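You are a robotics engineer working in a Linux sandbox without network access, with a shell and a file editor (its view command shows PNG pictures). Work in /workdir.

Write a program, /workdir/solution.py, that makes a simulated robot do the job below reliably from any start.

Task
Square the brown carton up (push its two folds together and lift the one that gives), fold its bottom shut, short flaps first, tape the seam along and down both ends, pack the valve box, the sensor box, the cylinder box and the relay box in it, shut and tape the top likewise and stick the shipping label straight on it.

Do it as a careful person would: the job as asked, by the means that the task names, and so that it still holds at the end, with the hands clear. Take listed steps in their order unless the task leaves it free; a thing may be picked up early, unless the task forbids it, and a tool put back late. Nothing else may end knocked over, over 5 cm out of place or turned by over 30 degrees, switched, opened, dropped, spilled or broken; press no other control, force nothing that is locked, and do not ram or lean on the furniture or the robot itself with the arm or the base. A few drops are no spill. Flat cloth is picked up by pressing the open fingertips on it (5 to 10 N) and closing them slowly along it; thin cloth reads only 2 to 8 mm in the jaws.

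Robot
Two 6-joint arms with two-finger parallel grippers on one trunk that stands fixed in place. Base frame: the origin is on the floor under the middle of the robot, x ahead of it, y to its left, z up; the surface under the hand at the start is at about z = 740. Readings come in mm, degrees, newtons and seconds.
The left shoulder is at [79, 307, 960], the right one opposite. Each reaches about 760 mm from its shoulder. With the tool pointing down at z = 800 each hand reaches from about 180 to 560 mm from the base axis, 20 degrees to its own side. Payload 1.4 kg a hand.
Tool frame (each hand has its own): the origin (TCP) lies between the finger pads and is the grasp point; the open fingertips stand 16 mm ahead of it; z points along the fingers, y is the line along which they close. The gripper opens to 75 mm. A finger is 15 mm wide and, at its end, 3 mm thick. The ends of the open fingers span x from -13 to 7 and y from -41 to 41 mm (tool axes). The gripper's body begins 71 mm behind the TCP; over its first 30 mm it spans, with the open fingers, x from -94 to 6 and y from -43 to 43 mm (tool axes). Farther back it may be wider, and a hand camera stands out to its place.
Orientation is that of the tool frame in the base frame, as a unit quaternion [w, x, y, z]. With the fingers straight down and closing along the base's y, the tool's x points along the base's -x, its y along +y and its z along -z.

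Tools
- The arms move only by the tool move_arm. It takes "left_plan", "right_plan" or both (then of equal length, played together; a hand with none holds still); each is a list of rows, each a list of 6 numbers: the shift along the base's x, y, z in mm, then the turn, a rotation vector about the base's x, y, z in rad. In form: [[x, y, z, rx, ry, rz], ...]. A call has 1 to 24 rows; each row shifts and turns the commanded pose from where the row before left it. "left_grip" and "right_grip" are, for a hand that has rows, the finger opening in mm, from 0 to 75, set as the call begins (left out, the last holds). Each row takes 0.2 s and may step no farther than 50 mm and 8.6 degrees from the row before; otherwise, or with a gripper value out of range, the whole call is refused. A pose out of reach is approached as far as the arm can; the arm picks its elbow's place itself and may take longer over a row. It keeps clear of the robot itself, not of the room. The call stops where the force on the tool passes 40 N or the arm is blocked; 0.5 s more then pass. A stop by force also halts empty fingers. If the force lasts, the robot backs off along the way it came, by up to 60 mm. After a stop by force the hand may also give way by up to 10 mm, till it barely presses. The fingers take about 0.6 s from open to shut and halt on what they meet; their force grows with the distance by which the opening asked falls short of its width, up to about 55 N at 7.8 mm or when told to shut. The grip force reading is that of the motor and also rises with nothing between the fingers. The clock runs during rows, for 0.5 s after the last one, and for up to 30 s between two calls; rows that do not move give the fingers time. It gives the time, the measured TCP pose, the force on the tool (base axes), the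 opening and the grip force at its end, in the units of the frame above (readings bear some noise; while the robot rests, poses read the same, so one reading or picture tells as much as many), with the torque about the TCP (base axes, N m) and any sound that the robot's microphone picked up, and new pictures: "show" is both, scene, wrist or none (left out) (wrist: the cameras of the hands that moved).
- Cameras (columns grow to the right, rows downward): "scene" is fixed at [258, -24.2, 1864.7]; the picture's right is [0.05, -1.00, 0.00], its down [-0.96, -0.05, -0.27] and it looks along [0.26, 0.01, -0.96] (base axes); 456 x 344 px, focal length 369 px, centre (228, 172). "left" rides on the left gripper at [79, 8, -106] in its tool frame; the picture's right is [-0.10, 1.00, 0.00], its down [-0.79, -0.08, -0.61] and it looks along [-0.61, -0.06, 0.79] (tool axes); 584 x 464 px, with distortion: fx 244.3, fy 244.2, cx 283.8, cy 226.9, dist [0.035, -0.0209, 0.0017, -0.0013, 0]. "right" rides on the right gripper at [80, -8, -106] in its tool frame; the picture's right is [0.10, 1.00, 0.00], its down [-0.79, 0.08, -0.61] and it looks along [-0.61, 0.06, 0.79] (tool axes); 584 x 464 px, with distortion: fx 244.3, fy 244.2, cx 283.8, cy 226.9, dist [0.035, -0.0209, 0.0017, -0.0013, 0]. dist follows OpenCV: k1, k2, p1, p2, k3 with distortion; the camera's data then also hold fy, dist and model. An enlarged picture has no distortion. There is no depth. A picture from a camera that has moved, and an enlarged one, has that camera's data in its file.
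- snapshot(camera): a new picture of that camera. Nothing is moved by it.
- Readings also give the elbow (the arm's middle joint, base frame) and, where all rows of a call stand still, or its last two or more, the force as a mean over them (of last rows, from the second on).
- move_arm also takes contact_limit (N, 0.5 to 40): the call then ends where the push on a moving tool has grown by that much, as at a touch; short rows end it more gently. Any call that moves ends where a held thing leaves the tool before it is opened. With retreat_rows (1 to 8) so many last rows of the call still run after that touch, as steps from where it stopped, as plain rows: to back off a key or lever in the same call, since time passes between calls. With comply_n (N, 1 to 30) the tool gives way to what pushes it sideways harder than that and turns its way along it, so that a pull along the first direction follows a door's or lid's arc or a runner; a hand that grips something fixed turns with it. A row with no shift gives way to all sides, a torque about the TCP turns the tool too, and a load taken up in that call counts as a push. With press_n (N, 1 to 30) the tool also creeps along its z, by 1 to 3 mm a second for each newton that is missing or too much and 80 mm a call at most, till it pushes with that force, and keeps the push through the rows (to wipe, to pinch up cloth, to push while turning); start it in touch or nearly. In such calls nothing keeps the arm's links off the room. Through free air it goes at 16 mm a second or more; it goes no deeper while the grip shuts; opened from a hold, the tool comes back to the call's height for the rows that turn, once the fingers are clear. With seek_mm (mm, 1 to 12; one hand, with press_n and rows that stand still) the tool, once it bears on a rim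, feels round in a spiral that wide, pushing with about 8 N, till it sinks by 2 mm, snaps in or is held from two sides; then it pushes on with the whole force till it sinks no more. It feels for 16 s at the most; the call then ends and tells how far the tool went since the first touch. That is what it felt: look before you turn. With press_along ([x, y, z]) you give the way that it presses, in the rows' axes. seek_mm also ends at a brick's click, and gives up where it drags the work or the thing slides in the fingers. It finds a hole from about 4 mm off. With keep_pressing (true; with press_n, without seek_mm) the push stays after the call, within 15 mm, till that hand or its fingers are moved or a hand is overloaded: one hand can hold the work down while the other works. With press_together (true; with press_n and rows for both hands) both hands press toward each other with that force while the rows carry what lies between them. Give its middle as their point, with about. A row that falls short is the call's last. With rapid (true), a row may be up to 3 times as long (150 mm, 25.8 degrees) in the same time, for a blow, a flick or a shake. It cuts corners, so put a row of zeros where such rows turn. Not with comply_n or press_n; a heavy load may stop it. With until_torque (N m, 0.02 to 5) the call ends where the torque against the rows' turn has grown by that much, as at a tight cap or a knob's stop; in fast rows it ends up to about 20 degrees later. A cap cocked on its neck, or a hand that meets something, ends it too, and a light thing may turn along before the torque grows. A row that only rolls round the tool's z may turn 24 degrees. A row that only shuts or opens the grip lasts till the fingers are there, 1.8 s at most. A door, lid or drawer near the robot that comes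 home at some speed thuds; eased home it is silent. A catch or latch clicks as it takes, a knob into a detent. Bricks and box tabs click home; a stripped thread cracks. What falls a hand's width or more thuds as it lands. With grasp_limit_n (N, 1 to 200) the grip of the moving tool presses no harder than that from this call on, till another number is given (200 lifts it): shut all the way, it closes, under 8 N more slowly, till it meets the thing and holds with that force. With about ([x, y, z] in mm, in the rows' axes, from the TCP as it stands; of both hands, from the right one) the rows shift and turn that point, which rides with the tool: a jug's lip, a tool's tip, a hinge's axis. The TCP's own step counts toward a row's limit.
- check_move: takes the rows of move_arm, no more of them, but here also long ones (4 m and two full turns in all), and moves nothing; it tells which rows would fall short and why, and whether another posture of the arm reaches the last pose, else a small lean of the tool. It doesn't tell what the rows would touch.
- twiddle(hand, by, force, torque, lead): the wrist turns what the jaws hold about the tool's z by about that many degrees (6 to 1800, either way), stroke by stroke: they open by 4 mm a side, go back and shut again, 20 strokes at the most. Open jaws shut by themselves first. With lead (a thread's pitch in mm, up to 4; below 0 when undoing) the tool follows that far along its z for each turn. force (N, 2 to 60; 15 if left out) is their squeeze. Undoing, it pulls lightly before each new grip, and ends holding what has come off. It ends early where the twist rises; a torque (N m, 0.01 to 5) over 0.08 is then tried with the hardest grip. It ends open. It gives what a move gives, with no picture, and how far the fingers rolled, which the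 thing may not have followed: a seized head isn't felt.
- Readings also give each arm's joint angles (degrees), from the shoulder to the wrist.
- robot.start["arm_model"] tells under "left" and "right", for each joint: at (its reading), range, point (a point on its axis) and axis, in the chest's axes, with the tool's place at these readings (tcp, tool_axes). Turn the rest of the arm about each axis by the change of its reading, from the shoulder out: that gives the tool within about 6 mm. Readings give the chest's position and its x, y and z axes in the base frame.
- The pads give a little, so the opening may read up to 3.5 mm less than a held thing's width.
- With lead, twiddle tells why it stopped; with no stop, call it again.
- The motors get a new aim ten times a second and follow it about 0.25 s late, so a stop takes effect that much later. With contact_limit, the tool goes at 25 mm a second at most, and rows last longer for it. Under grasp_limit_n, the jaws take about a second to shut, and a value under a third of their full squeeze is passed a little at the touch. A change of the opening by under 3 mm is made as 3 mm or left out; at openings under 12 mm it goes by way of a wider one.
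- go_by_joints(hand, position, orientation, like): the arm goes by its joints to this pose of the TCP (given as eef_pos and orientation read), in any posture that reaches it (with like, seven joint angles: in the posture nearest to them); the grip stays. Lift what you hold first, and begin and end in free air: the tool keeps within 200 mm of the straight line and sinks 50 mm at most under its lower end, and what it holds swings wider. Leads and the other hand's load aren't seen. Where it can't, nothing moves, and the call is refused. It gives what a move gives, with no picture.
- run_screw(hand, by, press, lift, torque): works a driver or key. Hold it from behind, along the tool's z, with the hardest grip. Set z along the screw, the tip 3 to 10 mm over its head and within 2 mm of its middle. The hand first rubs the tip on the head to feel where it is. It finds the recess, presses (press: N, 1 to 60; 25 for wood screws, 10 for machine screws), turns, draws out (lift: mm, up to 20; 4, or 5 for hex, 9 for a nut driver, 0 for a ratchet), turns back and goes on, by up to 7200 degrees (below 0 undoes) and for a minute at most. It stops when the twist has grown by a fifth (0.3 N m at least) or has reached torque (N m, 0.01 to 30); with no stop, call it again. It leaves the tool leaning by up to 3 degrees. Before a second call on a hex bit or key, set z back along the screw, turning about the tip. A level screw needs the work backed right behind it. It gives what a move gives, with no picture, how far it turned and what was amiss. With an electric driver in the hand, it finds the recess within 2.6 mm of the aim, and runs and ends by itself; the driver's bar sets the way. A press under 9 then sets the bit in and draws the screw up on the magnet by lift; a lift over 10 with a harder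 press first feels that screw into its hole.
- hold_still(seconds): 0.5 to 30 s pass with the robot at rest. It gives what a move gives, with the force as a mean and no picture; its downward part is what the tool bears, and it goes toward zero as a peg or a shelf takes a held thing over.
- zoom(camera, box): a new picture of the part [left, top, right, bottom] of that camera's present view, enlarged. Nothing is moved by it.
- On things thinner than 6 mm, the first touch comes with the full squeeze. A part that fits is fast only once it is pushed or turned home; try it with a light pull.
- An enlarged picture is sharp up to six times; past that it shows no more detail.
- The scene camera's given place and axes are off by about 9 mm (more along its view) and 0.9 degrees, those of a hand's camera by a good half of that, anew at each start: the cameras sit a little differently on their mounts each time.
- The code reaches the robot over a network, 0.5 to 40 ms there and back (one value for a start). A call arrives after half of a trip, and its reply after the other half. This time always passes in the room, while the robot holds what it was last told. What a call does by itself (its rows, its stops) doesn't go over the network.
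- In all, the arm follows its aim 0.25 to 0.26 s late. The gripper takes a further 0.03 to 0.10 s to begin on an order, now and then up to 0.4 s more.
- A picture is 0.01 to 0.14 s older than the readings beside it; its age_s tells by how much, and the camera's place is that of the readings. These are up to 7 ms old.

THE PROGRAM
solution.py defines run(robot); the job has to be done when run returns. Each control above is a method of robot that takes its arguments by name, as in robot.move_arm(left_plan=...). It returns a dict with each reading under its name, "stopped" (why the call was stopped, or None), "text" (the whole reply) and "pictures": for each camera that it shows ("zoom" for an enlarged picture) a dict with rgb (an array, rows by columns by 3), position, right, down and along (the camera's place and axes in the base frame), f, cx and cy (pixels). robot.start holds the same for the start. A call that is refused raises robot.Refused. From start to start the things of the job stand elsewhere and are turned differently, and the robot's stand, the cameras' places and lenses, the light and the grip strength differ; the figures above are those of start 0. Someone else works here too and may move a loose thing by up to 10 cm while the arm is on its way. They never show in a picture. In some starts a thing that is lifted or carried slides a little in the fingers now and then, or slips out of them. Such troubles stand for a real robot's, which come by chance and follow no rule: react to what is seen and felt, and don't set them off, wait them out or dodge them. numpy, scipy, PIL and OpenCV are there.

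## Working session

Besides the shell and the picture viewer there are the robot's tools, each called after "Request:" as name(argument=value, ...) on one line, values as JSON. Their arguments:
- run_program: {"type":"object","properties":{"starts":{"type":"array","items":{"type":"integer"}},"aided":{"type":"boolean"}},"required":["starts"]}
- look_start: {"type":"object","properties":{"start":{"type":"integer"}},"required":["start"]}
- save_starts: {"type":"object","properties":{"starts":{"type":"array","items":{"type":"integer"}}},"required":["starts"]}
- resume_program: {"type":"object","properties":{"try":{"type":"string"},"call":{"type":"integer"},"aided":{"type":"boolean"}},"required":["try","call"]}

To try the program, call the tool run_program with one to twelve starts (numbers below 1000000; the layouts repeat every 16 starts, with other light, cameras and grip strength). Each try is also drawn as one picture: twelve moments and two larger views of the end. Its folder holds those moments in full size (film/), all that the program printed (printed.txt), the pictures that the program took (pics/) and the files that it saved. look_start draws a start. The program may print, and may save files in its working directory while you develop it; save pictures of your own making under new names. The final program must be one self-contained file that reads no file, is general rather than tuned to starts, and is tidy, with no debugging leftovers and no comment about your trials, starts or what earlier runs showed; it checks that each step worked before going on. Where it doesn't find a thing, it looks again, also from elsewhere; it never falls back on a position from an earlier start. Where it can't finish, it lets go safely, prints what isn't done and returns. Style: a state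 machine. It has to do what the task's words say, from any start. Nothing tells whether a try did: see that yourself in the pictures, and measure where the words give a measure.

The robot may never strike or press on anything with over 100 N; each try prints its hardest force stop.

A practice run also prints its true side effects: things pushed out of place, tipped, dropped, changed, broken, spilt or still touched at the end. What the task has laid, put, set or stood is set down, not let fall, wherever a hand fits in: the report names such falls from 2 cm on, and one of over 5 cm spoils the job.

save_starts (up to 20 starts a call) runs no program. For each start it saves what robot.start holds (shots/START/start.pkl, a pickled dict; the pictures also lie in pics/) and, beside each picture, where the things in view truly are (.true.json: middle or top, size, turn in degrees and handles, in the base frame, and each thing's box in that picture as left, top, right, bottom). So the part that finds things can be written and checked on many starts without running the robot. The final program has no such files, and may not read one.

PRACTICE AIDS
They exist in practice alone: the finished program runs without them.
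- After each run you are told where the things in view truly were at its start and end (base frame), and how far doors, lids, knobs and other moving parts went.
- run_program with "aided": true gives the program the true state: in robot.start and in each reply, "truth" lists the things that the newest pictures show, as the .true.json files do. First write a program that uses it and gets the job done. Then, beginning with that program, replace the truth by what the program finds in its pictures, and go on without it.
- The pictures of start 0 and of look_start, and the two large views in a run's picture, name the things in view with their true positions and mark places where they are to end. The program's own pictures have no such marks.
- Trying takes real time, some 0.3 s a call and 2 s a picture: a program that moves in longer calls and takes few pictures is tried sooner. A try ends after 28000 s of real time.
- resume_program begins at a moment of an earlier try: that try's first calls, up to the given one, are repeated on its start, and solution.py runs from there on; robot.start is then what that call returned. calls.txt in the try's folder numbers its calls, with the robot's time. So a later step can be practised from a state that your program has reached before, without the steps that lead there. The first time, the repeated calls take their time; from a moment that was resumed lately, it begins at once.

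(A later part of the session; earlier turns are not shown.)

Request:
run_program(starts=[0,2,3,4,5,7,8,9,10,15], aided=true)

```text
start 0: the program ran to its end; ended at 922 s after 605 calls; force stops 0; side effects: none; picture: runs/087_start0/film.png
truly, at the start (base frame, mm): brown carton middle [520.0, -255.0, 742.0], turned -90.0 degrees; valve box middle [570.0, -93.0, 758.0], turned -175.0 degrees; brown carton inside top [475.0, -255.0, 818.0], turned -90.0 degrees; sensor box middle [627.0, 161.0, 754.0], turned 123.0 degrees; cylinder box middle [505.0, 33.0, 756.0], turned 67.0 degrees; relay box middle [389.0, 53.0, 757.0], turned -84.0 degrees; shipping label middle [665.0, -40.0, 815.0], turned -90.0 degrees; brown carton left bottom flap middle [435.0, -220.0, 748.0], turned to 0.0 degrees (shut 90.0, open 0.0); brown carton front bottom flap middle [431.0, -255.0, 742.0], turned to 0.0 degrees (shut 90.0, open 0.0); brown carton left wall middle [520.0, -220.0, 748.0], turned to 2.0 degrees (shut 90.0, open 0.0); brown carton back bottom flap middle [431.0, -405.0, 751.0], turned to 0.0 degrees (shut 90.0, open 0.0); brown carton back wall middle [520.0, -405.0, 751.0], turned to 178.0 degrees (shut 90.0, open 0.0); brown carton left top flap middle [605.0, -220.0, 748.0], turned to 0.0 degrees (shut 90.0, open 0.0); brown carton front top flap middle [609.0, -255.0, 742.0], turned to 0.0 degrees (shut 90.0, open 0.0); brown carton back top flap middle [609.0, -405.0, 751.0], turned to 0.0 degrees (shut 90.0, open 0.0)
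truly, at the end (base frame, mm): brown carton middle [504.0, -109.0, 792.0], turned -57.0 degrees; shipping label middle [407.0, -179.0, 845.0], turned -146.0 degrees
truly, parts that move: brown carton left bottom flap turns from 90 (shut) to 0 (open) degrees: 0 at the start, 0 to 172 on the way, 89.7 at the end; brown carton front bottom flap turns from 90 (shut) to 0 (open) degrees: 0 at the start, -0.2 to 90.6 on the way, 90 at the end; brown carton left wall turns from 90 (shut) to 0 (open) degrees: 2 at the start, 2 to 135 on the way, 87.4 at the end; brown carton back bottom flap turns from 90 (shut) to 0 (open) degrees: 0 at the start, -11.3 to 90.8 on the way, 90 at the end; brown carton back wall turns from 90 (shut) to 0 (open) degrees: 178 at the start, 45 to 178 on the way, 92.6 at the end; brown carton left top flap turns from 90 (shut) to 0 (open) degrees: 0 at the start, 0 to 172 on the way, 98.5 at the end; brown carton front top flap turns from 90 (shut) to 0 (open) degrees: 0 at the start, -1 to 90.5 on the way, 90.4 at the end; brown carton back top flap turns from 90 (shut) to 0 (open) degrees: 0 at the start, -0.9 to 90.6 on the way, 90.5 at the end
fold_long_flaps: the arm was stopped (stopped in row 1 (left hand): the arm was blocked (hand on something outside); the commanded pose is now the measured one)
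pack: the arm was stopped (out of reach)
all done

start 2: the program ran to its end; ended at 444 s after 303 calls; force stops 0; side effects: none; picture: runs/087_start2/film.png
truly, at the start (base frame, mm): brown carton middle [520.0, -205.0, 742.0], turned -90.0 degrees; valve box middle [633.0, 165.0, 758.0], turned -150.0 degrees; brown carton inside top [475.0, -205.0, 818.0], turned -90.0 degrees; sensor box middle [423.0, 197.0, 754.0], turned -33.0 degrees; cylinder box middle [495.0, 81.0, 756.0], turned 106.0 degrees; relay box middle [550.0, 277.0, 757.0], turned 53.0 degrees; shipping label middle [665.0, 10.0, 815.0], turned -90.0 degrees; brown carton left bottom flap middle [435.0, -170.0, 748.0], turned to 0.0 degrees (shut 90.0, open 0.0); brown carton front bottom flap middle [431.0, -205.0, 742.0], turned to 0.0 degrees (shut 90.0, open 0.0); brown carton left wall middle [520.0, -170.0, 748.0], turned to 2.0 degrees (shut 90.0, open 0.0); brown carton back bottom flap middle [431.0, -355.0, 751.0], turned to 0.0 degrees (shut 90.0, open 0.0); brown carton back wall middle [520.0, -355.0, 751.0], turned to 178.0 degrees (shut 90.0, open 0.0); brown carton left top flap middle [605.0, -170.0, 748.0], turned to 0.0 degrees (shut 90.0, open 0.0); brown carton front top flap middle [609.0, -205.0, 742.0], turned to 0.0 degrees (shut 90.0, open 0.0); brown carton back top flap middle [609.0, -355.0, 751.0], turned to 0.0 degrees (shut 90.0, open 0.0); label feeder middle [696.0, 10.0, 777.0], turned -90.0 degrees
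truly, at the end (base frame, mm): brown carton middle [398.0, -202.0, 866.0], turned -48.0 degrees; valve box middle [633.0, 165.0, 758.0], turned -150.0 degrees; brown carton inside top [455.0, -151.0, 911.0], turned -48.0 degrees; sensor box middle [423.0, 197.0, 754.0], turned -33.0 degrees; cylinder box middle [510.0, 183.0, 756.0], turned 120.0 degrees; relay box middle [550.0, 277.0, 757.0], turned 53.0 degrees; shipping label middle [665.0, 10.0, 815.0], turned -90.0 degrees
truly, parts that move: brown carton left bottom flap turns from 90 (shut) to 0 (open) degrees: 0 at the start, 0 to 172 on the way, 99.2 at the end; brown carton front bottom flap turns from 90 (shut) to 0 (open) degrees: 0 at the start, -0.4 to 90.5 on the way, 90.5 at the end; brown carton left wall turns from 90 (shut) to 0 (open) degrees: 2 at the start, 2 to 135 on the way, 87.4 at the end; brown carton back bottom flap turns from 90 (shut) to 0 (open) degrees: 0 at the start, -11.1 to 90.8 on the way, 90.5 at the end; brown carton back wall turns from 90 (shut) to 0 (open) degrees: 178 at the start, 45 to 178 on the way, 92.6 at the end; brown carton left top flap turns from 90 (shut) to 0 (open) degrees: 0 at the start, 0 to 3.1 on the way, 1.1 at the end; brown carton front top flap turns from 90 (shut) to 0 (open) degrees: 0 at the start, 0 to 4.8 on the way, 0.9 at the end; brown carton back top flap turns from 90 (shut) to 0 (open) degrees: 0 at the start, -0.8 to 6.9 on the way, 1.2 at the end
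tape: the arm was stopped (stopped in row 6 (left hand): the arm was blocked (hand on something outside); the commanded pose is now the measured one)
tape: the arm was stopped (out of reach)
tape: the arm was stopped (out of reach)
tape: the arm was stopped (stopped in row 6 (left hand): the arm was blocked (hand on something outside); the commanded pose is now the measured one)
tape: the arm was stopped (out of reach)
tape: the arm was stopped (out of reach)
tape: the arm was stopped (stopped in row 20 (right hand): the held thing left the tool; the commanded pose is now the measured one)
not done: bottom taped, boxes packed, top shut, top taped, tape gun put back, label stuck on

start 3: the program ran to its end; ended at 824 s after 548 calls; force stops 0; side effects: none; picture: runs/087_start3/film.png
truly, at the start (base frame, mm): brown carton middle [312.0, -94.0, 742.0], turned -59.0 degrees; valve box middle [440.0, 136.0, 758.0], turned -11.0 degrees; brown carton inside top [274.0, -116.0, 818.0], turned -59.0 degrees; sensor box middle [572.0, 311.0, 754.0], turned 60.0 degrees; cylinder box middle [297.0, 167.0, 756.0], turned 171.0 degrees; relay box middle [479.0, 249.0, 757.0], turned 60.0 degrees; shipping label middle [566.0, 118.0, 815.0], turned -93.0 degrees; brown carton left wall middle [294.0, -63.0, 748.0], turned to 2.0 degrees (shut 90.0, open 0.0); brown carton left top flap middle [367.0, -20.0, 748.0], turned to 0.0 degrees (shut 90.0, open 0.0); brown carton left bottom flap middle [221.0, -106.0, 748.0], turned to 0.0 degrees (shut 90.0, open 0.0); brown carton front top flap middle [389.0, -48.0, 742.0], turned to 0.0 degrees (shut 90.0, open 0.0); brown carton front bottom flap middle [236.0, -139.0, 742.0], turned to 0.0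 degrees (shut 90.0, open 0.0); brown carton back wall middle [388.0, -223.0, 751.0], turned to 178.0 degrees (shut 90.0, open 0.0); brown carton back top flap middle [465.0, -177.0, 751.0], turned to 0.0 degrees (shut 90.0, open 0.0); brown carton back bottom flap middle [312.0, -268.0, 751.0], turned to 0.0 degrees (shut 90.0, open 0.0); label feeder middle [597.0, 117.0, 777.0], turned -93.0 degrees
truly, at the end (base frame, mm): brown carton middle [507.0, -106.0, 792.0], turned -56.0 degrees; shipping label middle [410.0, -172.0, 845.0], turned -145.0 degrees; red tape gun middle [416.0, -495.0, 769.0], turned 24.0 degrees
truly, parts that move: brown carton left wall turns from 90 (shut) to 0 (open) degrees: 2 at the start, 2 to 135 on the way, 87.5 at the end; brown carton left top flap turns from 90 (shut) to 0 (open) degrees: 0 at the start, 0 to 172 on the way, 98.7 at the end; brown carton left bottom flap turns from 90 (shut) to 0 (open) degrees: 0 at the start, 0 to 172 on the way, 89.7 at the end; brown carton front top flap turns from 90 (shut) to 0 (open) degrees: 0 at the start, -1.5 to 90.5 on the way, 90.4 at the end; brown carton front bottom flap turns from 90 (shut) to 0 (open) degrees: 0 at the start, -0.6 to 90.5 on the way, 90 at the end; brown carton back wall turns from 90 (shut) to 0 (open) degrees: 178 at the start, 45 to 178 on the way, 92.5 at the end; brown carton back top flap turns from 90 (shut) to 0 (open) degrees: 0 at the start, -0.4 to 90.6 on the way, 90.5 at the end; brown carton back bottom flap turns from 90 (shut) to 0 (open) degrees: 0 at the start, -11.3 to 90.6 on the way, 90 at the end
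square: no clear way to square the carton
all done

start 4: the program ran to its end; ended at 519 s after 361 calls; force stops 1, the hardest at 40 N; side effects: none; picture: runs/087_start4/film.png
truly, at the start (base frame, mm): brown carton middle [497.0, -312.0, 742.0], turned -100.0 degrees; valve box middle [637.0, 125.0, 758.0], turned -9.0 degrees; brown carton inside top [453.0, -304.0, 818.0], turned -100.0 degrees; sensor box middle [434.0, -104.0, 754.0], turned 175.0 degrees; cylinder box middle [419.0, 43.0, 756.0], turned 44.0 degrees; relay box middle [402.0, 166.0, 757.0], turned -60.0 degrees; shipping label middle [535.0, -37.0, 815.0], turned -102.0 degrees; brown carton left bottom flap middle [419.0, -263.0, 748.0], turned to 0.0 degrees (shut 90.0, open 0.0); brown carton front bottom flap middle [409.0, -297.0, 742.0], turned to 0.0 degrees (shut 90.0, open 0.0); brown carton left wall middle [503.0, -278.0, 748.0], turned to 2.0 degrees (shut 90.0, open 0.0); brown carton back bottom flap middle [383.0, -444.0, 751.0], turned to 0.0 degrees (shut 90.0, open 0.0); brown carton back wall middle [470.0, -460.0, 751.0], turned to 178.0 degrees (shut 90.0, open 0.0); brown carton left top flap middle [586.0, -293.0, 748.0], turned to 0.0 degrees (shut 90.0, open 0.0); brown carton front top flap middle [584.0, -328.0, 742.0], turned to 0.0 degrees (shut 90.0, open 0.0); label feeder middle [565.0, -43.0, 777.0], turned -102.0 degrees; red scrap tray middle [570.0, 650.0, 752.0], turned -90.0 degrees
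truly, at the end (base frame, mm): brown carton middle [375.0, -232.0, 866.0], turned -49.0 degrees; valve box middle [637.0, 125.0, 758.0], turned -9.0 degrees; brown carton inside top [433.0, -181.0, 911.0], turned -49.0 degrees; sensor box middle [492.0, 79.0, 754.0], turned 151.0 degrees; cylinder box middle [380.0, 79.0, 756.0], turned 151.0 degrees; relay box middle [402.0, 166.0, 757.0], turned -60.0 degrees; shipping label middle [535.0, -37.0, 815.0], turned -102.0 degrees; red tape gun middle [456.0, -565.0, 769.0], turned 33.0 degrees
truly, parts that move: brown carton left bottom flap turns from 90 (shut) to 0 (open) degrees: 0 at the start, 0 to 172 on the way, 99.9 at the end; brown carton front bottom flap turns from 90 (shut) to 0 (open) degrees: 0 at the start, -2.8 to 90.6 on the way, 90.5 at the end; brown carton left wall turns from 90 (shut) to 0 (open) degrees: 2 at the start, 2 to 132.4 on the way, 87.4 at the end; brown carton back bottom flap turns from 90 (shut) to 0 (open) degrees: 0 at the start, -11 to 90.6 on the way, 90.4 at the end; brown carton back wall turns from 90 (shut) to 0 (open) degrees: 178 at the start, 47.6 to 178 on the way, 92.6 at the end; brown carton left top flap turns from 90 (shut) to 0 (open) degrees: 0 at the start, 0 to 1.9 on the way, 0.9 at the end; brown carton front top flap turns from 90 (shut) to 0 (open) degrees: 0 at the start, 0 to 2 on the way, 0.4 at the end; brown carton back top flap turns from 90 (shut) to 0 (open) degrees: 0 at the start, 0 to 5.4 on the way, 1.1 at the end
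tape: the arm was stopped (stopped in row 6 (left hand): the arm was blocked (hand on something outside); the commanded pose is now the measured one)
tape: the arm was stopped (stopped in row 6 (left hand): the arm was blocked (hand on something outside); the commanded pose is now the measured one)
tape: the arm was stopped (out of reach)
tape: the arm was stopped (stopped in row 12 (left hand): the arm was blocked (hand on something outside); the commanded pose is now the measured one)
tape: the arm was stopped (stopped in row 2 (right hand): the force on the tool passed its limit at 40 N (the readings are from after the stop); the commanded pose is now the measured one)
not done: bottom taped, boxes packed, top shut, top taped, tape gun put back, label stuck on

start 5: the program ran to its end; ended at 901 s after 671 calls; force stops 0; side effects: none; picture: runs/087_start5/film.png
truly, at the start (base frame, mm): brown carton middle [420.0, -105.0, 742.0], turned -90.0 degrees; valve box middle [462.0, 112.0, 758.0], turned 30.0 degrees; brown carton inside top [375.0, -105.0, 818.0], turned -90.0 degrees; sensor box middle [295.0, 196.0, 754.0], turned 174.0 degrees; cylinder box middle [303.0, 260.0, 756.0], turned 0.0 degrees; relay box middle [389.0, 335.0, 757.0], turned -121.0 degrees; shipping label middle [565.0, 110.0, 815.0], turned -90.0 degrees; brown carton left bottom flap middle [335.0, -70.0, 748.0], turned to 0.0 degrees (shut 90.0, open 0.0); brown carton front bottom flap middle [331.0, -105.0, 742.0], turned to 0.0 degrees (shut 90.0, open 0.0); brown carton left wall middle [420.0, -70.0, 748.0], turned to 2.0 degrees (shut 90.0, open 0.0); brown carton back bottom flap middle [331.0, -255.0, 751.0], turned to 0.0 degrees (shut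 90.0, open 0.0); brown carton left top flap middle [505.0, -70.0, 748.0], turned to 0.0 degrees (shut 90.0, open 0.0); brown carton front top flap middle [509.0, -105.0, 742.0], turned to 0.0 degrees (shut 90.0, open 0.0); brown carton back wall middle [420.0, -255.0, 751.0], turned to 178.0 degrees (shut 90.0, open 0.0); label feeder middle [596.0, 110.0, 777.0], turned -90.0 degrees; brown carton back top flap middle [509.0, -255.0, 751.0], turned to 0.0 degrees (shut 90.0, open 0.0)
truly, at the end (base frame, mm): brown carton middle [506.0, -100.0, 792.0], turned -53.0 degrees; shipping label middle [565.0, 110.0, 815.0], turned -90.0 degrees; brown carton right wall middle [515.0, -238.0, 792.0], turned to 87.4 degrees (shut 90.0, open 0.0); brown carton left wall middle [379.0, -60.0, 792.0], turned to 87.4 degrees (shut 90.0, open 0.0); brown carton right top flap middle [491.0, -209.0, 832.0], turned to 100.1 degrees (shut 90.0, open 0.0); brown carton right bottom flap middle [490.0, -208.0, 745.0], turned to 89.7 degrees (shut 90.0, open 0.0); brown carton left bottom flap middle [403.0, -89.0, 745.0], turned to 89.7 degrees (shut 90.0, open 0.0); brown carton left top flap middle [403.0, -89.0, 830.0], turned to 103.4 degrees (shut 90.0, open 0.0); brown carton back top flap middle [418.0, -175.0, 843.0], turned to 90.5 degrees (shut 90.0, open 0.0); brown carton front top flap middle [475.0, -123.0, 843.0], turned to 90.6 degrees (shut 90.0, open 0.0); brown carton back bottom flap middle [418.0, -175.0, 742.0], turned to 90.0 degrees (shut 90.0, open 0.0); brown carton front bottom flap middle [475.0, -123.0, 742.0], turned to 90.0 degrees (shut 90.0, open 0.0); brown carton back wall middle [388.0, -198.0, 792.0], turned to 92.6 degrees (shut 90.0, open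 0.0); red tape gun middle [470.0, -492.0, 769.0], turned 26.0 degrees; leaflet middle [804.0, -200.0, 873.0], turned -90.0 degrees; label feeder middle [596.0, 110.0, 777.0], turned -90.0 degrees
truly, parts that move: brown carton left bottom flap turns from 90 (shut) to 0 (open) degrees: 0 at the start, 0 to 172 on the way, 89.7 at the end; brown carton front bottom flap turns from 90 (shut) to 0 (open) degrees: 0 at the start, -1.5 to 90.5 on the way, 90 at the end; brown carton left wall turns from 90 (shut) to 0 (open) degrees: 2 at the start, 2 to 135 on the way, 87.4 at the end; brown carton back bottom flap turns from 90 (shut) to 0 (open) degrees: 0 at the start, -10 to 90.7 on the way, 90 at the end; brown carton left top flap turns from 90 (shut) to 0 (open) degrees: 0 at the start, 0 to 172 on the way, 103.4 at the end; brown carton front top flap turns from 90 (shut) to 0 (open) degrees: 0 at the start, -1.4 to 90.7 on the way, 90.6 at the end; brown carton back wall turns from 90 (shut) to 0 (open) degrees: 178 at the start, 45 to 178 on the way, 92.6 at the end; brown carton back top flap turns from 90 (shut) to 0 (open) degrees: 0 at the start, -0.1 to 90.6 on the way, 90.5 at the end
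tape: the arm was stopped (stopped in row 6 (left hand): the arm was blocked (hand on something outside); the commanded pose is now the measured one)
tape: the arm was stopped (stopped in row 12 (left hand): the arm was blocked (hand on something outside); the commanded pose is now the measured one)
tape: the arm was stopped (stopped in row 12 (left hand): the arm was blocked (hand on something outside); the commanded pose is now the measured one)
tape: the arm was stopped (stopped in row 12 (left hand): the arm was blocked (hand on something outside); the commanded pose is now the measured one)

start 7: the program ran to its end; ended at 441 s after 314 calls; force stops 0; side effects: none; picture: runs/087_start7/film.png
truly, at the start (base frame, mm): brown carton middle [547.0, -290.0, 742.0], turned -105.0 degrees; valve box middle [527.0, 158.0, 758.0], turned -95.0 degrees; brown carton inside top [504.0, -278.0, 818.0], turned -105.0 degrees; sensor box middle [637.0, -102.0, 754.0], turned 167.0 degrees; cylinder box middle [498.0, 29.0, 756.0], turned 55.0 degrees; relay box middle [664.0, 148.0, 757.0], turned 91.0 degrees; shipping label middle [740.0, -58.0, 815.0], turned -75.0 degrees; brown carton front bottom flap middle [461.0, -266.0, 742.0], turned to 0.0 degrees (shut 90.0, open 0.0); brown carton back bottom flap middle [421.0, -411.0, 751.0], turned to 0.0 degrees (shut 90.0, open 0.0); brown carton left bottom flap middle [474.0, -234.0, 748.0], turned to 0.0 degrees (shut 90.0, open 0.0); brown carton back wall middle [507.0, -434.0, 751.0], turned to 178.0 degrees (shut 90.0, open 0.0); brown carton left wall middle [556.0, -256.0, 748.0], turned to 2.0 degrees (shut 90.0, open 0.0); brown carton front top flap middle [632.0, -314.0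, 742.0], turned to 0.0 degrees (shut 90.0, open 0.0); brown carton left top flap middle [638.0, -279.0, 748.0], turned to 0.0 degrees (shut 90.0, open 0.0); brown carton back top flap middle [592.0, -458.0, 751.0], turned to 0.0 degrees (shut 90.0, open 0.0)
truly, at the end (base frame, mm): brown carton middle [425.0, -195.0, 866.0], turned -45.0 degrees; valve box middle [527.0, 158.0, 758.0], turned -95.0 degrees; brown carton inside top [480.0, -141.0, 911.0], turned -45.0 degrees; sensor box middle [637.0, -102.0, 754.0], turned 167.0 degrees; cylinder box middle [429.0, 144.0, 756.0], turned 30.0 degrees; relay box middle [664.0, 148.0, 757.0], turned 91.0 degrees; shipping label middle [740.0, -58.0, 815.0], turned -75.0 degrees; brown carton right wall middle [560.0, -223.0, 866.0], turned to 87.4 degrees (shut 90.0, open 0.0); brown carton left wall middle [404.0, -63.0, 866.0], turned to 87.4 degrees (shut 90.0, open 0.0); brown carton right bottom flap middle [535.0, -195.0, 909.0], turned to 96.2 degrees (shut 90.0, open 0.0); brown carton left top flap middle [404.0, -64.0, 782.0], turned to 1.1 degrees (shut 90.0, open 0.0); brown carton left bottom flap middle [429.0, -91.0, 905.0], turned to 103.2 degrees (shut 90.0, open 0.0); brown carton right top flap middle [560.0, -223.0, 782.0], turned to -0.0 degrees (shut 90.0, open 0.0); brown carton front bottom flap middle [452.0, -168.0, 917.0], turned to 90.6 degrees (shut 90.0, open 0.0); brown carton back bottom flap middle [512.0, -118.0, 917.0], turned to 90.4 degrees (shut 90.0, open 0.0); brown carton back wall middle [539.0, -92.0, 866.0], turned to 92.6 degrees (shut 90.0, open 0.0)
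truly, parts that move: brown carton front bottom flap turns from 90 (shut) to 0 (open) degrees: 0 at the start, 0 to 90.8 on the way, 90.6 at the end; brown carton back bottom flap turns from 90 (shut) to 0 (open) degrees: 0 at the start, -10.6 to 90.7 on the way, 90.4 at the end; brown carton left bottom flap turns from 90 (shut) to 0 (open) degrees: 0 at the start, 0 to 172 on the way, 103.2 at the end; brown carton back wall turns from 90 (shut) to 0 (open) degrees: 178 at the start, 45 to 178 on the way, 92.6 at the end; brown carton left wall turns from 90 (shut) to 0 (open) degrees: 2 at the start, 2 to 135 on the way, 87.4 at the end; brown carton front top flap turns from 90 (shut) to 0 (open) degrees: 0 at the start, 0 to 3.5 on the way, 1 at the end; brown carton left top flap turns from 90 (shut) to 0 (open) degrees: 0 at the start, 0 to 2.9 on the way, 1.1 at the end; brown carton back top flap turns from 90 (shut) to 0 (open) degrees: 0 at the start, -0.4 to 4.9 on the way, 0 at the end
tape: the arm was stopped (stopped in row 7 (left hand): the arm was blocked (hand on something outside); the commanded pose is now the measured one)
tape: the arm was stopped (out of reach)
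tape: the arm was stopped (stopped in row 6 (left hand): the arm was blocked (hand on something outside); the commanded pose is now the measured one)
tape: the arm was stopped (out of reach)

start 8: the program ran to its end; ended at 411 s after 305 calls; force stops 0; side effects: none; picture: runs/087_start8/film.png
truly, at the start (base frame, mm): brown carton middle [520.0, -205.0, 742.0], turned -90.0 degrees; valve box middle [675.0, 183.0, 758.0], turned -8.0 degrees; brown carton inside top [475.0, -205.0, 818.0], turned -90.0 degrees; sensor box middle [573.0, -12.0, 754.0], turned -66.0 degrees; cylinder box middle [459.0, 126.0, 756.0], turned 84.0 degrees; relay box middle [384.0, -9.0, 757.0], turned -151.0 degrees; shipping label middle [665.0, 10.0, 815.0], turned -90.0 degrees; brown carton left bottom flap middle [435.0, -170.0, 748.0], turned to 0.0 degrees (shut 90.0, open 0.0); brown carton front bottom flap middle [431.0, -205.0, 742.0], turned to 0.0 degrees (shut 90.0, open 0.0); brown carton left wall middle [520.0, -170.0, 748.0], turned to 2.0 degrees (shut 90.0, open 0.0); brown carton back bottom flap middle [431.0, -355.0, 751.0], turned to 0.0 degrees (shut 90.0, open 0.0); brown carton back wall middle [520.0, -355.0, 751.0], turned to 178.0 degrees (shut 90.0, open 0.0); brown carton left top flap middle [605.0, -170.0, 748.0], turned to 0.0 degrees (shut 90.0, open 0.0); brown carton front top flap middle [609.0, -205.0, 742.0], turned to 0.0 degrees (shut 90.0, open 0.0); brown carton back top flap middle [609.0, -355.0, 751.0], turned to 0.0 degrees (shut 90.0, open 0.0); label feeder middle [696.0, 10.0, 777.0], turned -90.0 degrees
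truly, at the end (base frame, mm): brown carton middle [396.0, -199.0, 866.0], turned -46.0 degrees; valve box middle [675.0, 183.0, 758.0], turned -8.0 degrees; brown carton inside top [451.0, -146.0, 911.0], turned -46.0 degrees; sensor box middle [492.0, 162.0, 754.0], turned -93.0 degrees; cylinder box middle [382.0, 139.0, 756.0], turned 180.0 degrees; relay box middle [380.0, 203.0, 757.0], turned 60.0 degrees; shipping label middle [665.0, 10.0, 815.0], turned -90.0 degrees
truly, parts that move: brown carton left bottom flap turns from 90 (shut) to 0 (open) degrees: 0 at the start, 0 to 172 on the way, 99 at the end; brown carton front bottom flap turns from 90 (shut) to 0 (open) degrees: 0 at the start, -2 to 90.6 on the way, 90.5 at the end; brown carton left wall turns from 90 (shut) to 0 (open) degrees: 2 at the start, 2 to 135 on the way, 87.4 at the end; brown carton back bottom flap turns from 90 (shut) to 0 (open) degrees: 0 at the start, -10.3 to 90.7 on the way, 90.4 at the end; brown carton back wall turns from 90 (shut) to 0 (open) degrees: 178 at the start, 45 to 178 on the way, 92.6 at the end; brown carton left top flap turns from 90 (shut) to 0 (open) degrees: 0 at the start, 0 to 4.1 on the way, 1.2 at the end; brown carton front top flap turns from 90 (shut) to 0 (open) degrees: 0 at the start, -0.2 to 2.2 on the way, -0 at the end; brown carton back top flap turns from 90 (shut) to 0 (open) degrees: 0 at the start, -1.3 to 7.7 on the way, 1.5 at the end
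tape: the arm was stopped (stopped in row 6 (left hand): the arm was blocked (hand on something outside); the commanded pose is now the measured one)
tape: the arm was stopped (out of reach)
tape: the arm was stopped (out of reach)
tape: the arm was stopped (stopped in row 12 (left hand): the arm was blocked (hand on something outside); the commanded pose is now the measured one)
tape: the arm was stopped (out of reach)
not done: bottom taped, boxes packed, top shut, top taped, tape gun put back, label stuck on

start 9: the program ran to its end; ended at 885 s after 586 calls; force stops 0; side effects: none; picture: runs/087_start9/film.png
truly, at the start (base frame, mm): brown carton middle [477.0, -153.0, 742.0], turned -82.0 degrees; valve box middle [434.0, 100.0, 758.0], turned -24.0 degrees; brown carton inside top [433.0, -159.0, 818.0], turned -82.0 degrees; sensor box middle [338.0, -15.0, 754.0], turned 172.0 degrees; cylinder box middle [312.0, 83.0, 756.0], turned 41.0 degrees; relay box middle [551.0, 118.0, 757.0], turned -96.0 degrees; shipping label middle [624.0, 10.0, 815.0], turned -102.0 degrees; brown carton front bottom flap middle [389.0, -165.0, 742.0], turned to 0.0 degrees (shut 90.0, open 0.0); brown carton left bottom flap middle [388.0, -130.0, 748.0], turned to 0.0 degrees (shut 90.0, open 0.0); brown carton back bottom flap middle [410.0, -314.0, 751.0], turned to 0.0 degrees (shut 90.0, open 0.0); brown carton left wall middle [472.0, -118.0, 748.0], turned to 2.0 degrees (shut 90.0, open 0.0); brown carton back wall middle [498.0, -302.0, 751.0], turned to 178.0 degrees (shut 90.0, open 0.0); brown carton front top flap middle [565.0, -141.0, 742.0], turned to 0.0 degrees (shut 90.0, open 0.0); brown carton left top flap middle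 [556.0, -107.0, 748.0], turned to 0.0 degrees (shut 90.0, open 0.0); brown carton back top flap middle [586.0, -289.0, 751.0], turned to 0.0 degrees (shut 90.0, open 0.0); label feeder middle [655.0, 3.0, 777.0], turned -102.0 degrees
truly, at the end (base frame, mm): brown carton middle [507.0, -113.0, 792.0], turned -53.0 degrees; shipping label middle [412.0, -184.0, 845.0], turned -141.0 degrees; red tape gun middle [479.0, -594.0, 769.0], turned 24.0 degrees
truly, parts that move: brown carton front bottom flap turns from 90 (shut) to 0 (open) degrees: 0 at the start, -1.7 to 90.5 on the way, 90 at the end; brown carton left bottom flap turns from 90 (shut) to 0 (open) degrees: 0 at the start, 0 to 172 on the way, 89.7 at the end; brown carton back bottom flap turns from 90 (shut) to 0 (open) degrees: 0 at the start, -9.9 to 90.6 on the way, 90 at the end; brown carton left wall turns from 90 (shut) to 0 (open) degrees: 2 at the start, 2 to 135 on the way, 87.4 at the end; brown carton back wall turns from 90 (shut) to 0 (open) degrees: 178 at the start, 45 to 178 on the way, 92.6 at the end; brown carton front top flap turns from 90 (shut) to 0 (open) degrees: 0 at the start, -0.9 to 90.4 on the way, 90.3 at the end; brown carton left top flap turns from 90 (shut) to 0 (open) degrees: 0 at the start, 0 to 172 on the way, 92.9 at the end; brown carton back top flap turns from 90 (shut) to 0 (open) degrees: 0 at the start, -0.7 to 90.6 on the way, 90.4 at the end
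fold_long_flaps: the arm was stopped (stopped in row 1 (left hand): the arm was blocked (hand on something outside); the commanded pose is now the measured one)
all done

start 10: the program ran to its end; ended at 854 s after 591 calls; force stops 0; side effects: none; picture: runs/087_start10/film.png
truly, at the start (base frame, mm): brown carton middle [560.0, -212.0, 742.0], turned -106.0 degrees; valve box middle [432.0, 139.0, 758.0], turned -137.0 degrees; brown carton inside top [517.0, -200.0, 818.0], turned -106.0 degrees; sensor box middle [579.0, 6.0, 754.0], turned 105.0 degrees; cylinder box middle [382.0, -46.0, 756.0], turned -121.0 degrees; relay box middle [477.0, 41.0, 757.0], turned 133.0 degrees; shipping label middle [712.0, -17.0, 815.0], turned -110.0 degrees; brown carton back bottom flap middle [432.0, -331.0, 751.0], turned to 0.0 degrees (shut 90.0, open 0.0); brown carton front bottom flap middle [474.0, -187.0, 742.0], turned to 0.0 degrees (shut 90.0, open 0.0); brown carton left bottom flap middle [488.0, -155.0, 748.0], turned to 0.0 degrees (shut 90.0, open 0.0); brown carton back wall middle [518.0, -356.0, 751.0], turned to 178.0 degrees (shut 90.0, open 0.0); brown carton left wall middle [569.0, -179.0, 748.0], turned to 2.0 degrees (shut 90.0, open 0.0); brown carton back top flap middle [603.0, -381.0, 751.0], turned to 0.0 degrees (shut 90.0, open 0.0); brown carton front top flap middle [645.0, -237.0, 742.0], turned to 0.0 degrees (shut 90.0, open 0.0); brown carton left top flap middle [651.0, -202.0, 748.0], turned to 0.0 degrees (shut 90.0, open 0.0)
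truly, at the end (base frame, mm): brown carton middle [512.0, -116.0, 792.0], turned -56.0 degrees; shipping label middle [415.0, -184.0, 845.0], turned -145.0 degrees
truly, parts that move: brown carton back bottom flap turns from 90 (shut) to 0 (open) degrees: 0 at the start, -10.5 to 90.8 on the way, 90 at the end; brown carton front bottom flap turns from 90 (shut) to 0 (open) degrees: 0 at the start, -0.9 to 90.6 on the way, 90 at the end; brown carton left bottom flap turns from 90 (shut) to 0 (open) degrees: 0 at the start, 0 to 172 on the way, 89.7 at the end; brown carton back wall turns from 90 (shut) to 0 (open) degrees: 178 at the start, 45 to 178 on the way, 92.6 at the end; brown carton left wall turns from 90 (shut) to 0 (open) degrees: 2 at the start, 2 to 135 on the way, 87.4 at the end; brown carton back top flap turns from 90 (shut) to 0 (open) degrees: 0 at the start, -1.1 to 90.7 on the way, 90.5 at the end; brown carton front top flap turns from 90 (shut) to 0 (open) degrees: 0 at the start, -0.6 to 90.5 on the way, 90.5 at the end; brown carton left top flap turns from 90 (shut) to 0 (open) degrees: 0 at the start, 0 to 172 on the way, 98.3 at the end
pack: no clear way to take the sensor box
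all done

start 15: the program ran to its end; ended at 635 s after 420 calls; force stops 0; side effects: none; picture: runs/087_start15/film.png
truly, at the start (base frame, mm): brown carton middle [446.0, -217.0, 742.0], turned -82.0 degrees; valve box middle [375.0, 65.0, 758.0], turned 145.0 degrees; brown carton inside top [402.0, -224.0, 818.0], turned -82.0 degrees; sensor box middle [361.0, 217.0, 754.0], turned 71.0 degrees; cylinder box middle [480.0, 123.0, 756.0], turned -97.0 degrees; relay box middle [654.0, 272.0, 757.0], turned -132.0 degrees; shipping label middle [605.0, 66.0, 815.0], turned -87.0 degrees; brown carton left bottom flap middle [357.0, -195.0, 748.0], turned to 0.0 degrees (shut 90.0, open 0.0); brown carton front bottom flap middle [359.0, -230.0, 742.0], turned to 0.0 degrees (shut 90.0, open 0.0); brown carton left wall middle [441.0, -182.0, 748.0], turned to 2.0 degrees (shut 90.0, open 0.0); brown carton left top flap middle [525.0, -170.0, 748.0], turned to 0.0 degrees (shut 90.0, open 0.0); brown carton front top flap middle [534.0, -204.0, 742.0], turned to 0.0 degrees (shut 90.0, open 0.0); brown carton back bottom flap middle [381.0, -378.0, 751.0], turned to 0.0 degrees (shut 90.0, open 0.0); brown carton back wall middle [468.0, -365.0, 751.0], turned to 178.0 degrees (shut 90.0, open 0.0); brown carton back top flap middle [556.0, -352.0, 751.0], turned to 0.0 degrees (shut 90.0, open 0.0); label feeder middle [636.0, 68.0, 777.0], turned -87.0 degrees
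truly, at the end (base frame, mm): brown carton middle [400.0, -196.0, 866.0], turned -48.0 degrees; valve box middle [448.0, 220.0, 758.0], turned 60.0 degrees; brown carton inside top [458.0, -145.0, 911.0], turned -48.0 degrees; sensor box middle [361.0, 217.0, 754.0], turned 71.0 degrees; cylinder box middle [433.0, 137.0, 756.0], turned 0.0 degrees; relay box middle [654.0, 272.0, 757.0], turned -132.0 degrees; shipping label middle [605.0, 66.0, 815.0], turned -87.0 degrees
truly, parts that move: brown carton left bottom flap turns from 90 (shut) to 0 (open) degrees: 0 at the start, 0 to 172 on the way, 99 at the end; brown carton front bottom flap turns from 90 (shut) to 0 (open) degrees: 0 at the start, -1.5 to 90.6 on the way, 90.5 at the end; brown carton left wall turns from 90 (shut) to 0 (open) degrees: 2 at the start, 2 to 135 on the way, 87.5 at the end; brown carton left top flap turns from 90 (shut) to 0 (open) degrees: 0 at the start, 0 to 2.9 on the way, 1 at the end; brown carton front top flap turns from 90 (shut) to 0 (open) degrees: 0 at the start, -1.1 to 2.8 on the way, 1 at the end; brown carton back bottom flap turns from 90 (shut) to 0 (open) degrees: 0 at the start, -9.4 to 90.6 on the way, 90.3 at the end; brown carton back wall turns from 90 (shut) to 0 (open) degrees: 178 at the start, 45 to 178 on the way, 92.5 at the end; brown carton back top flap turns from 90 (shut) to 0 (open) degrees: 0 at the start, -1.2 to 7 on the way, 0.3 at the end
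tape: the arm was stopped (stopped in row 6 (left hand): the arm was blocked (hand on something outside); the commanded pose is now the measured one)
tape: the arm was stopped (out of reach)
tape: the arm was stopped (stopped in row 12 (left hand): the arm was blocked (hand on something outside); the commanded pose is now the measured one)
tape: the arm was stopped (stopped in row 6 (left hand): the arm was blocked (hand on something outside); the commanded pose is now the measured one)
tape: the arm was stopped (out of reach)
not done: bottom taped, boxes packed, top shut, top taped, tape gun put back, label stuck on
```

```bash
cd /workdir; W=175 ./ctx 087_start2 4 50 1 | grep -v "heard\|refuted\|search\|reconsider"
```

```text
 [172] approach t263 L lag[-4 3 -1] F[0 1 0] g30.4 
 [175] look l cpu0.5 carton (437,-153,867) y128 roll180 sq88 lb93 rb92 fb91 bb91 err [-5.4 3.4 0.8] [-0.1 -0.4 -0.8] 356/370;
 [176] !move_arm: stopped in row 6 (left hand): the arm was blocked (hand on something outside); the commanded pose is now the measured one
 [176] tape t267 L lag[0 0 0] F[0 0 0] g30.4 | (441,-157,866) y128 roll180 sq87 lb99 rb98 fb90 bb90
!! tape: the arm was stopped (stopped in row 6 (left hand): the arm was blocked (hand on something outside); the commanded pose is now the measured one)
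 [177] back_off t268 L lag[-2 -1 4] F[0 0 1] g30.4 R lag[-3 6 -5] F[1 2 -2] g21.8 roller goal[20 10 13] true[4 9 27] 
 [178] back_off t269 L lag[0 -1 16] F[0 1 3] g30.4 
 [182] look lr cpu0.7 carton (435,-153,867) y128 roll180 sq87 lb93 rb92 fb91 bb91 err [-6 4.3 0.8] [0.1 0 -0.6] 422/438;
 [183] park t274 L lag[-2 -2 13] F[-1 -4 22] g30.4 | (441,-157,866) y128 roll-180 sq87 lb99 rb98 fb90 bb90
 [186] look r cpu4.6 tape gun (370,-77,1063) y-56 err [-7 2.2 2.6] [0 0.7 -1.4] 130/173;
 [187] !move_arm: right hand out of reach, approached as far as the arm can: row 15 (row 15: the arm can't take that pose from this posture; short by 7.0 mm and 2.0 degrees) |
 [187] set_down t283 R lag[0 0 0] F[0 0 -4] g21.8 roller goal[-25 54 134] true[-24 51 132] 
!! tape: the arm was stopped (out of reach)
 [188] back_off t284 L lag[3 -4 13] F[-1 -4 21] g30.4 R lag[-6 -2 10] F[2 0 -3] g21.8 roller goal[-25 54 134] true[-27 50 123] 
 [189] back_off t285 L lag[-2 -5 12] F[-1 -4 20] g30.4 
 [193] look lr cpu0.7 carton (436,-154,866) y127 roll180 sq87 lb93 rb92 fb91 bb91 err [-5.8 3.2 0.3] [0 -0.3 -0.9] 222/235;
 [194] park t288 L lag[0 -2 13] F[-1 -3 22] g30.4 
 [197] look r cpu0.4 tape gun (453,-263,1175) y171 err [-10.4 1.5 2] [0.8 1.2 -0.5] 71/74;
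 [198] !move_arm: right hand out of reach, approached as far as the arm can: row 12 (row 12: the arm can't take that pose from this posture; short by 9.0 mm and 3.0 degrees)
 [198] set_down t292 R lag[0 0 0] F[1 -1 -4] g21.8 roller goal[-106 -74 62] true[-108 -76 57] 
!! tape: the arm was stopped (out of reach)
 [199] back_off t293 L lag[1 -2 15] F[-1 -3 20] g30.4 R lag[1 -2 26] F[-1 0 -1] g21.8 roller goal[-106 -74 62] true[-102 -77 36] 
 [200] back_off t294 L lag[-1 -3 13] F[-1 -3 19] g30.4 
 [204] look lr cpu0.6 carton (435,-154,867) y127 roll180 sq86 lb93 rb92 fb91 bb91 err [-5.9 3.2 0.5] [0.1 -0.1 -1] 325/368;
 [205] park t297 L lag[-1 -3 13] F[-1 -4 24] g30.4 
 [208] look r cpu3.4 tape gun (546,-320,1027) y106 err [-9.8 1.7 4.2] [0.7 0.3 0] 146/182;
 [209] set_down t306 R lag[-1 -2 -18] F[-6 3 9] g21.8 roller goal[-505 48 -105] true[-507 47 -95] | (441,-157,866) y128 roll-180 sq87 lb93 rb98 fb91 bb91
 [210] set_down t307 R lag[-2 -1 -10] F[-7 2 1] g21.8 roller goal[-505 48 -152] true[-508 49 -147] 
 [211] let_go t308 R lag[0 -2 -13] F[-6 3 9] g41.9 
 [212] set_down t309 R lag[-2 -2 -17] F[-6 3 9] g41.9 
 [213] park t312 R lag[-4 -5 -17] F[-1 -5 -9] g41.9 | ?
 [214] look cpu0.3 tape gun (557,-591,769) y21 err ? 184/189; valve box (632,172,758) y32 err [-0.8 6.8 0] [0.1 0 1.7] 52/52; sensor box (422,208,754) y146 err [-1.3 11.4 0] [
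 [215] park t314 L lag[-1 0 -2] F[0 0 -1] g30.4 R lag[1 1 0] F[0 0 2] g41.9 
 [216] look cpu0.3 carton (435,-154,867) y128 roll180 sq86 lb93 rb92 fb91 bb91 err ? 362/363;
 [217] approach t317 L lag[-2 -1 0] F[-1 0 1] g30.4 R lag[1 0 -3] F[0 0 0] g0.0 | (441,-157,866) y128 roll-180 sq87 lb99 rb98 fb90 bb90
 [218] approach t318 L lag[-2 -1 0] F[-2 1 1] g50.6 
 [222] look lr cpu0.7 carton (435,-153,868) y128 roll180 sq87 lb93 rb92 fb91 bb91 ft2 err [-5.8 3.9 1.4] [0.4 -0.1 -0.5] 433/444;
 [223] carry t321 L lag[-3 2 -3] F[3 -5 1] g50.6 R lag[1 -1 1] F[-5 5 0] g0.0 | (445,-154,867) y131 roll180 sq87 lb99 rb98 fb90 bb90 ft2
 [224] carry t324 L lag[-1 -3 1] F[-2 1 1] g50.6 R lag[-1 1 -3] F[1 0 0] g0.0 | (458,-154,866) y131 roll-180 sq87 lb99 rb98 fb90 bb90 ft2
 [228] look lr cpu0.7 carton (452,-150,868) y131 roll179 sq87 lb93 rb92 fb91 bb91 err [-5.8 3.7 1.3] [0.5 -0.2 -0.8] 438/445;
== [228] tape t325 wall359 pics62
== [228] fetch_gun t325 wall359 pics62
 [229] approach t328 L lag[0 0 -1] F[0 0 -1] g50.6 R lag[-4 4 -4] F[1 0 -1] g0.0 | (458,-154,866) y131 roll-180 sq87 lb93 rb98 fb91 bb91
 [230] approach t330 R lag[-4 3 -4] F[1 -1 0] g56.0 
 [233] look r cpu0.4 tape gun (557,-591,769) y21 err [-11.8 1.6 0.2] [0.1 -0.1 0] 235/260;
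 [234] take t333 R lag[1 2 -2] F[1 0 -1] g56.0 | (458,-154,866) y132 roll-180 sq87 lb93 rb98 fb91 bb91
 [235] grip t334 R lag[1 3 -1] F[0 0 0] g21.8 | (458,-154,866) y132 roll-180 sq87 lb93 rb92 fb91 bb91
 [236] take t336 R lag[1 1 5] F[1 0 -1] g21.8 roller goal[-472 80 -105] true[-473 80 -116] | (458,-154,866) y132 roll-180 sq87 lb93 rb98 fb91 bb91
== [236] tape t336 wall368 pics64
 [237] approach t338 L lag[-1 1 -4] F[1 -1 -1] g50.6 | (458,-154,866) y131 roll180 sq87 lb99 rb98 fb90 bb90
 [238] approach t339 L lag[0 2 -6] F[1 -2 -2] g60.5 
 [241] look l cpu0.5 carton (453,-150,867) y131 roll180 sq87 lb93 rb92 fb91 bb91 err [-5 3.9 1] [-0.2 -0.4 -0.6] 346/372;
 [242] hold_flaps_shut t344 L lag[6 -3 7] F[0 0 -16] g30.4 | (458,-154,866) y132 roll-180 sq87 lb99 rb98 fb90 bb90
```

```bash
cd /workdir && W=175 ./ctx 087_start4 12 3 5 | grep -v "heard"; echo; W=175 ./ctx 087_start2 8 3 7 | grep -v "heard"; echo;  W=185 ./ctx 087_start0 5 0 1; echo; W=185 ./ctx 087_start9 5 0 1; echo; W=185 ./ctx 087_start0 6 0 2
```

```text
 [320] hold_flaps_shut t478 L lag[0 0 0] F[0 0 0] g29.9 | (435,-187,866) y132 roll-180 sq87 lb100 rb97 fb91 bb90
!! tape: the arm was stopped (stopped in row 12 (left hand): the arm was blocked (hand on something outside); the commanded pose is now the measured one)
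 [321] back_off t478 L lag[2 -3 3] F[1 -1 0] g29.9 R lag[8 3 8] F[1 0 4] g21.8 roller goal[-357 106 -131] true[-360 113 -150] 
 [322] back_off t480 L lag[5 -8 14] F[0 -1 1] g29.9 | (434,-187,866) y132 roll-180 sq87 lb100 rb97 fb91 bb90
 [323] back_off t481 R lag[14 -1 27] F[0 0 7] g21.8 roller goal[-357 112 -41] true[-350 119 -84] 
 [327] look lr cpu0.7 carton (435,-190,867) y131 roll-180 sq87 lb91 rb92 fb90 bb90 err [0.2 -2.9 1] [0 0 -0.2] 427/478;
 [328] park t486 L lag[6 -7 9] F[0 -3 5] g29.9 | (434,-187,866) y132 roll-180 sq87 lb91 rb97 fb91 bb90
 [331] look r cpu0.4 tape gun (434,-570,855) y34 err [-1 -2.8 -1] [1.6 -1.7 0] 202/217;
 [332] set_down t489 R lag[16 3 26] F[1 1 7] g21.8 roller goal[-359 98 -105] true[-355 116 -149] 
 [333] set_down t490 R lag[0 4 5] F[1 1 -7] g21.8 roller goal[-359 98 -152] true[-366 102 -150] 
 [334] !move_arm: stopped in row 2 (right hand): the force on the tool passed its limit at 40 N (the readings are from after the stop); the commanded pose is now the measured 
 [334] let_go t491 R lag[0 0 0] F[0 0 0] g41.9 
!! tape: the arm was stopped (stopped in row 2 (right hand): the force on the tool passed its limit at 40 N (the readings are from after the stop); the commanded pose is now t
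 [335] back_off t492 L lag[5 -6 7] F[0 -3 3] g29.9 R lag[0 0 0] F[0 0 0] g41.9 
 [336] back_off t493 L lag[2 -7 12] F[0 -4 5] g29.9 
 [337] back_off t495 R lag[0 -1 4] F[-1 0 1] g41.9 

 [288] back_off t424 L lag[0 -5 15] F[-1 -4 23] g30.4 R lag[-1 -2 34] F[-4 0 -1] g21.8 roller goal[-143 -209 2] true[-145 -210 -30] 
 [289] back_off t426 L lag[2 -5 15] F[-1 -5 25] g30.4 
 [293] look lr cpu0.6 carton (452,-150,867) y131 roll180 sq86 lb93 rb92 fb90 bb90 err [-4.7 3.5 0.5] [0.1 -0.1 -0.4] 273/290;
 [294] park t428 L lag[1 0 14] F[-1 -3 22] g30.4 
 reconsider tape gun 0.73 same 
 [297] look r cpu3.4 tape gun (678,-245,968) y93 err [-4.1 2.3 -0.4] [2.1 2.2 1.1] 118/161;
 [298] set_down t437 R lag[0 0 0] F[0 -1 -7] g0.0 roller goal[-501 52 -26] true[-602 139 -138] | (457,-154,866) y132 roll180 sq87 lb93 rb98 fb90 bb90
!! tape: the arm was stopped (stopped in row 20 (right hand): the held thing left the tool; the commanded pose is now the measured one)
 [299] back_off t438 L lag[4 0 15] F[-1 -3 21] g30.4 R lag[-12 -1 -16] F[0 0 -5] g0.0 roller goal[-501 52 -26] true[-602 139 -137] 
 [300] back_off t439 L lag[2 -2 8] F[-1 -3 19] g30.4 
 [301] let_go t440 R lag[-3 2 -9] F[0 0 -1] g30.1 

 [143] push t216 L lag[-14 -12 6] F[-5 -2 -8] g0.0 R lag[9 4 7] F[1 1 2] g0.0 N11.8 got70 lever40 | (427,-155,866) y125 roll-180 sq90 lb100 rb99 fb6 bb61 ft3
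 [144] push t217 L lag[-19 -13 3] F[-5 -1 -8] g0.0 R lag[9 4 7] F[1 1 2] g0.0 N12.6 got73 lever36 | (427,-155,866) y125 roll-180 sq90 lb100 rb99 fb6 bb64 ft3
 [145] push t218 L lag[-23 -15 1] F[-5 -1 -9] g0.0 R lag[10 5 7] F[1 1 1] g0.0 N13.8 got75 lever32 | (427,-155,866) y125 roll-180 sq90 lb100 rb99 fb6 bb65 ft3
 [146] !move_arm: stopped in row 1 (left hand): the arm was blocked (hand on something outside); the commanded pose is now the measured one
 [146] push t219 L lag[0 0 0] F[0 0 0] g0.0 R lag[0 0 0] F[0 0 0] g0.0 N14.0 got37 lever32 | (428,-154,866) y124 roll-180 sq89 lb100 rb99 fb3 bb35
!! fold_long_flaps: the arm was stopped (stopped in row 1 (left hand): the arm was blocked (hand on something outside); the commanded pose is now the measured one)

 [146] push t214 L lag[-10 -14 8] F[-4 -4 -9] g0.0 R lag[7 6 5] F[2 2 -1] g0.0 N12.2 got63 lever43 | (429,-167,866) y130 roll-180 sq88 lb99 rb97 fb7 bb60
 [147] push t215 L lag[8 -7 14] F[-2 -1 -8] g0.0 R lag[8 7 6] F[2 2 0] g0.0 N13.4 got82 lever57 | (429,-166,866) y130 roll-180 sq88 lb99 rb97 fb5 bb84
 [148] push t216 L lag[6 0 6] F[0 0 -9] g0.0 R lag[7 7 6] F[1 2 0] g0.0 N12.9 got90 lever61 | (430,-165,866) y130 roll180 sq88 lb99 rb97 fb5 bb91
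 [149] !move_arm: stopped in row 1 (left hand): the arm was blocked (hand on something outside); the commanded pose is now the measured one
 [149] push t217 L lag[0 0 0] F[0 0 0] g0.0 R lag[0 0 0] F[0 0 0] g0.0 N13.3 got75 lever64 | (431,-165,866) y130 roll180 sq88 lb99 rb97 fb3 bb80 bt2
!! fold_long_flaps: the arm was stopped (stopped in row 1 (left hand): the arm was blocked (hand on something outside); the commanded pose is now the measured one)

 [380] set_down t598 L lag[2 1 3] F[0 0 0] g39.6 | (434,-232,792) y109 roll0 sq87 lb90 rb90 fb90 bb90
 [381] let_go t599 L lag[2 0 4] F[0 0 2] g59.5 
 [382] set_down t600 L lag[-1 2 3] F[0 0 2] g59.5 | (434,-232,792) y109 roll0 sq87 lb90 rb93 fb90 bb90
== [382] pack t600 wall598 pics97
 [383] !move_arm: right hand out of reach, approached as far as the arm can: row 7 (row 7: the arm can't take that pose from this posture; short by 11.0 mm and 1.0 degrees)
 [383] approach t602 L lag[0 0 0] F[0 0 0] g59.5 R lag[0 0 0] F[0 0 0] g71.8 | (434,-232,792) y109 roll0 sq87 lb90 rb93 fb90 bb90
!! pack: the arm was stopped (out of reach)
```

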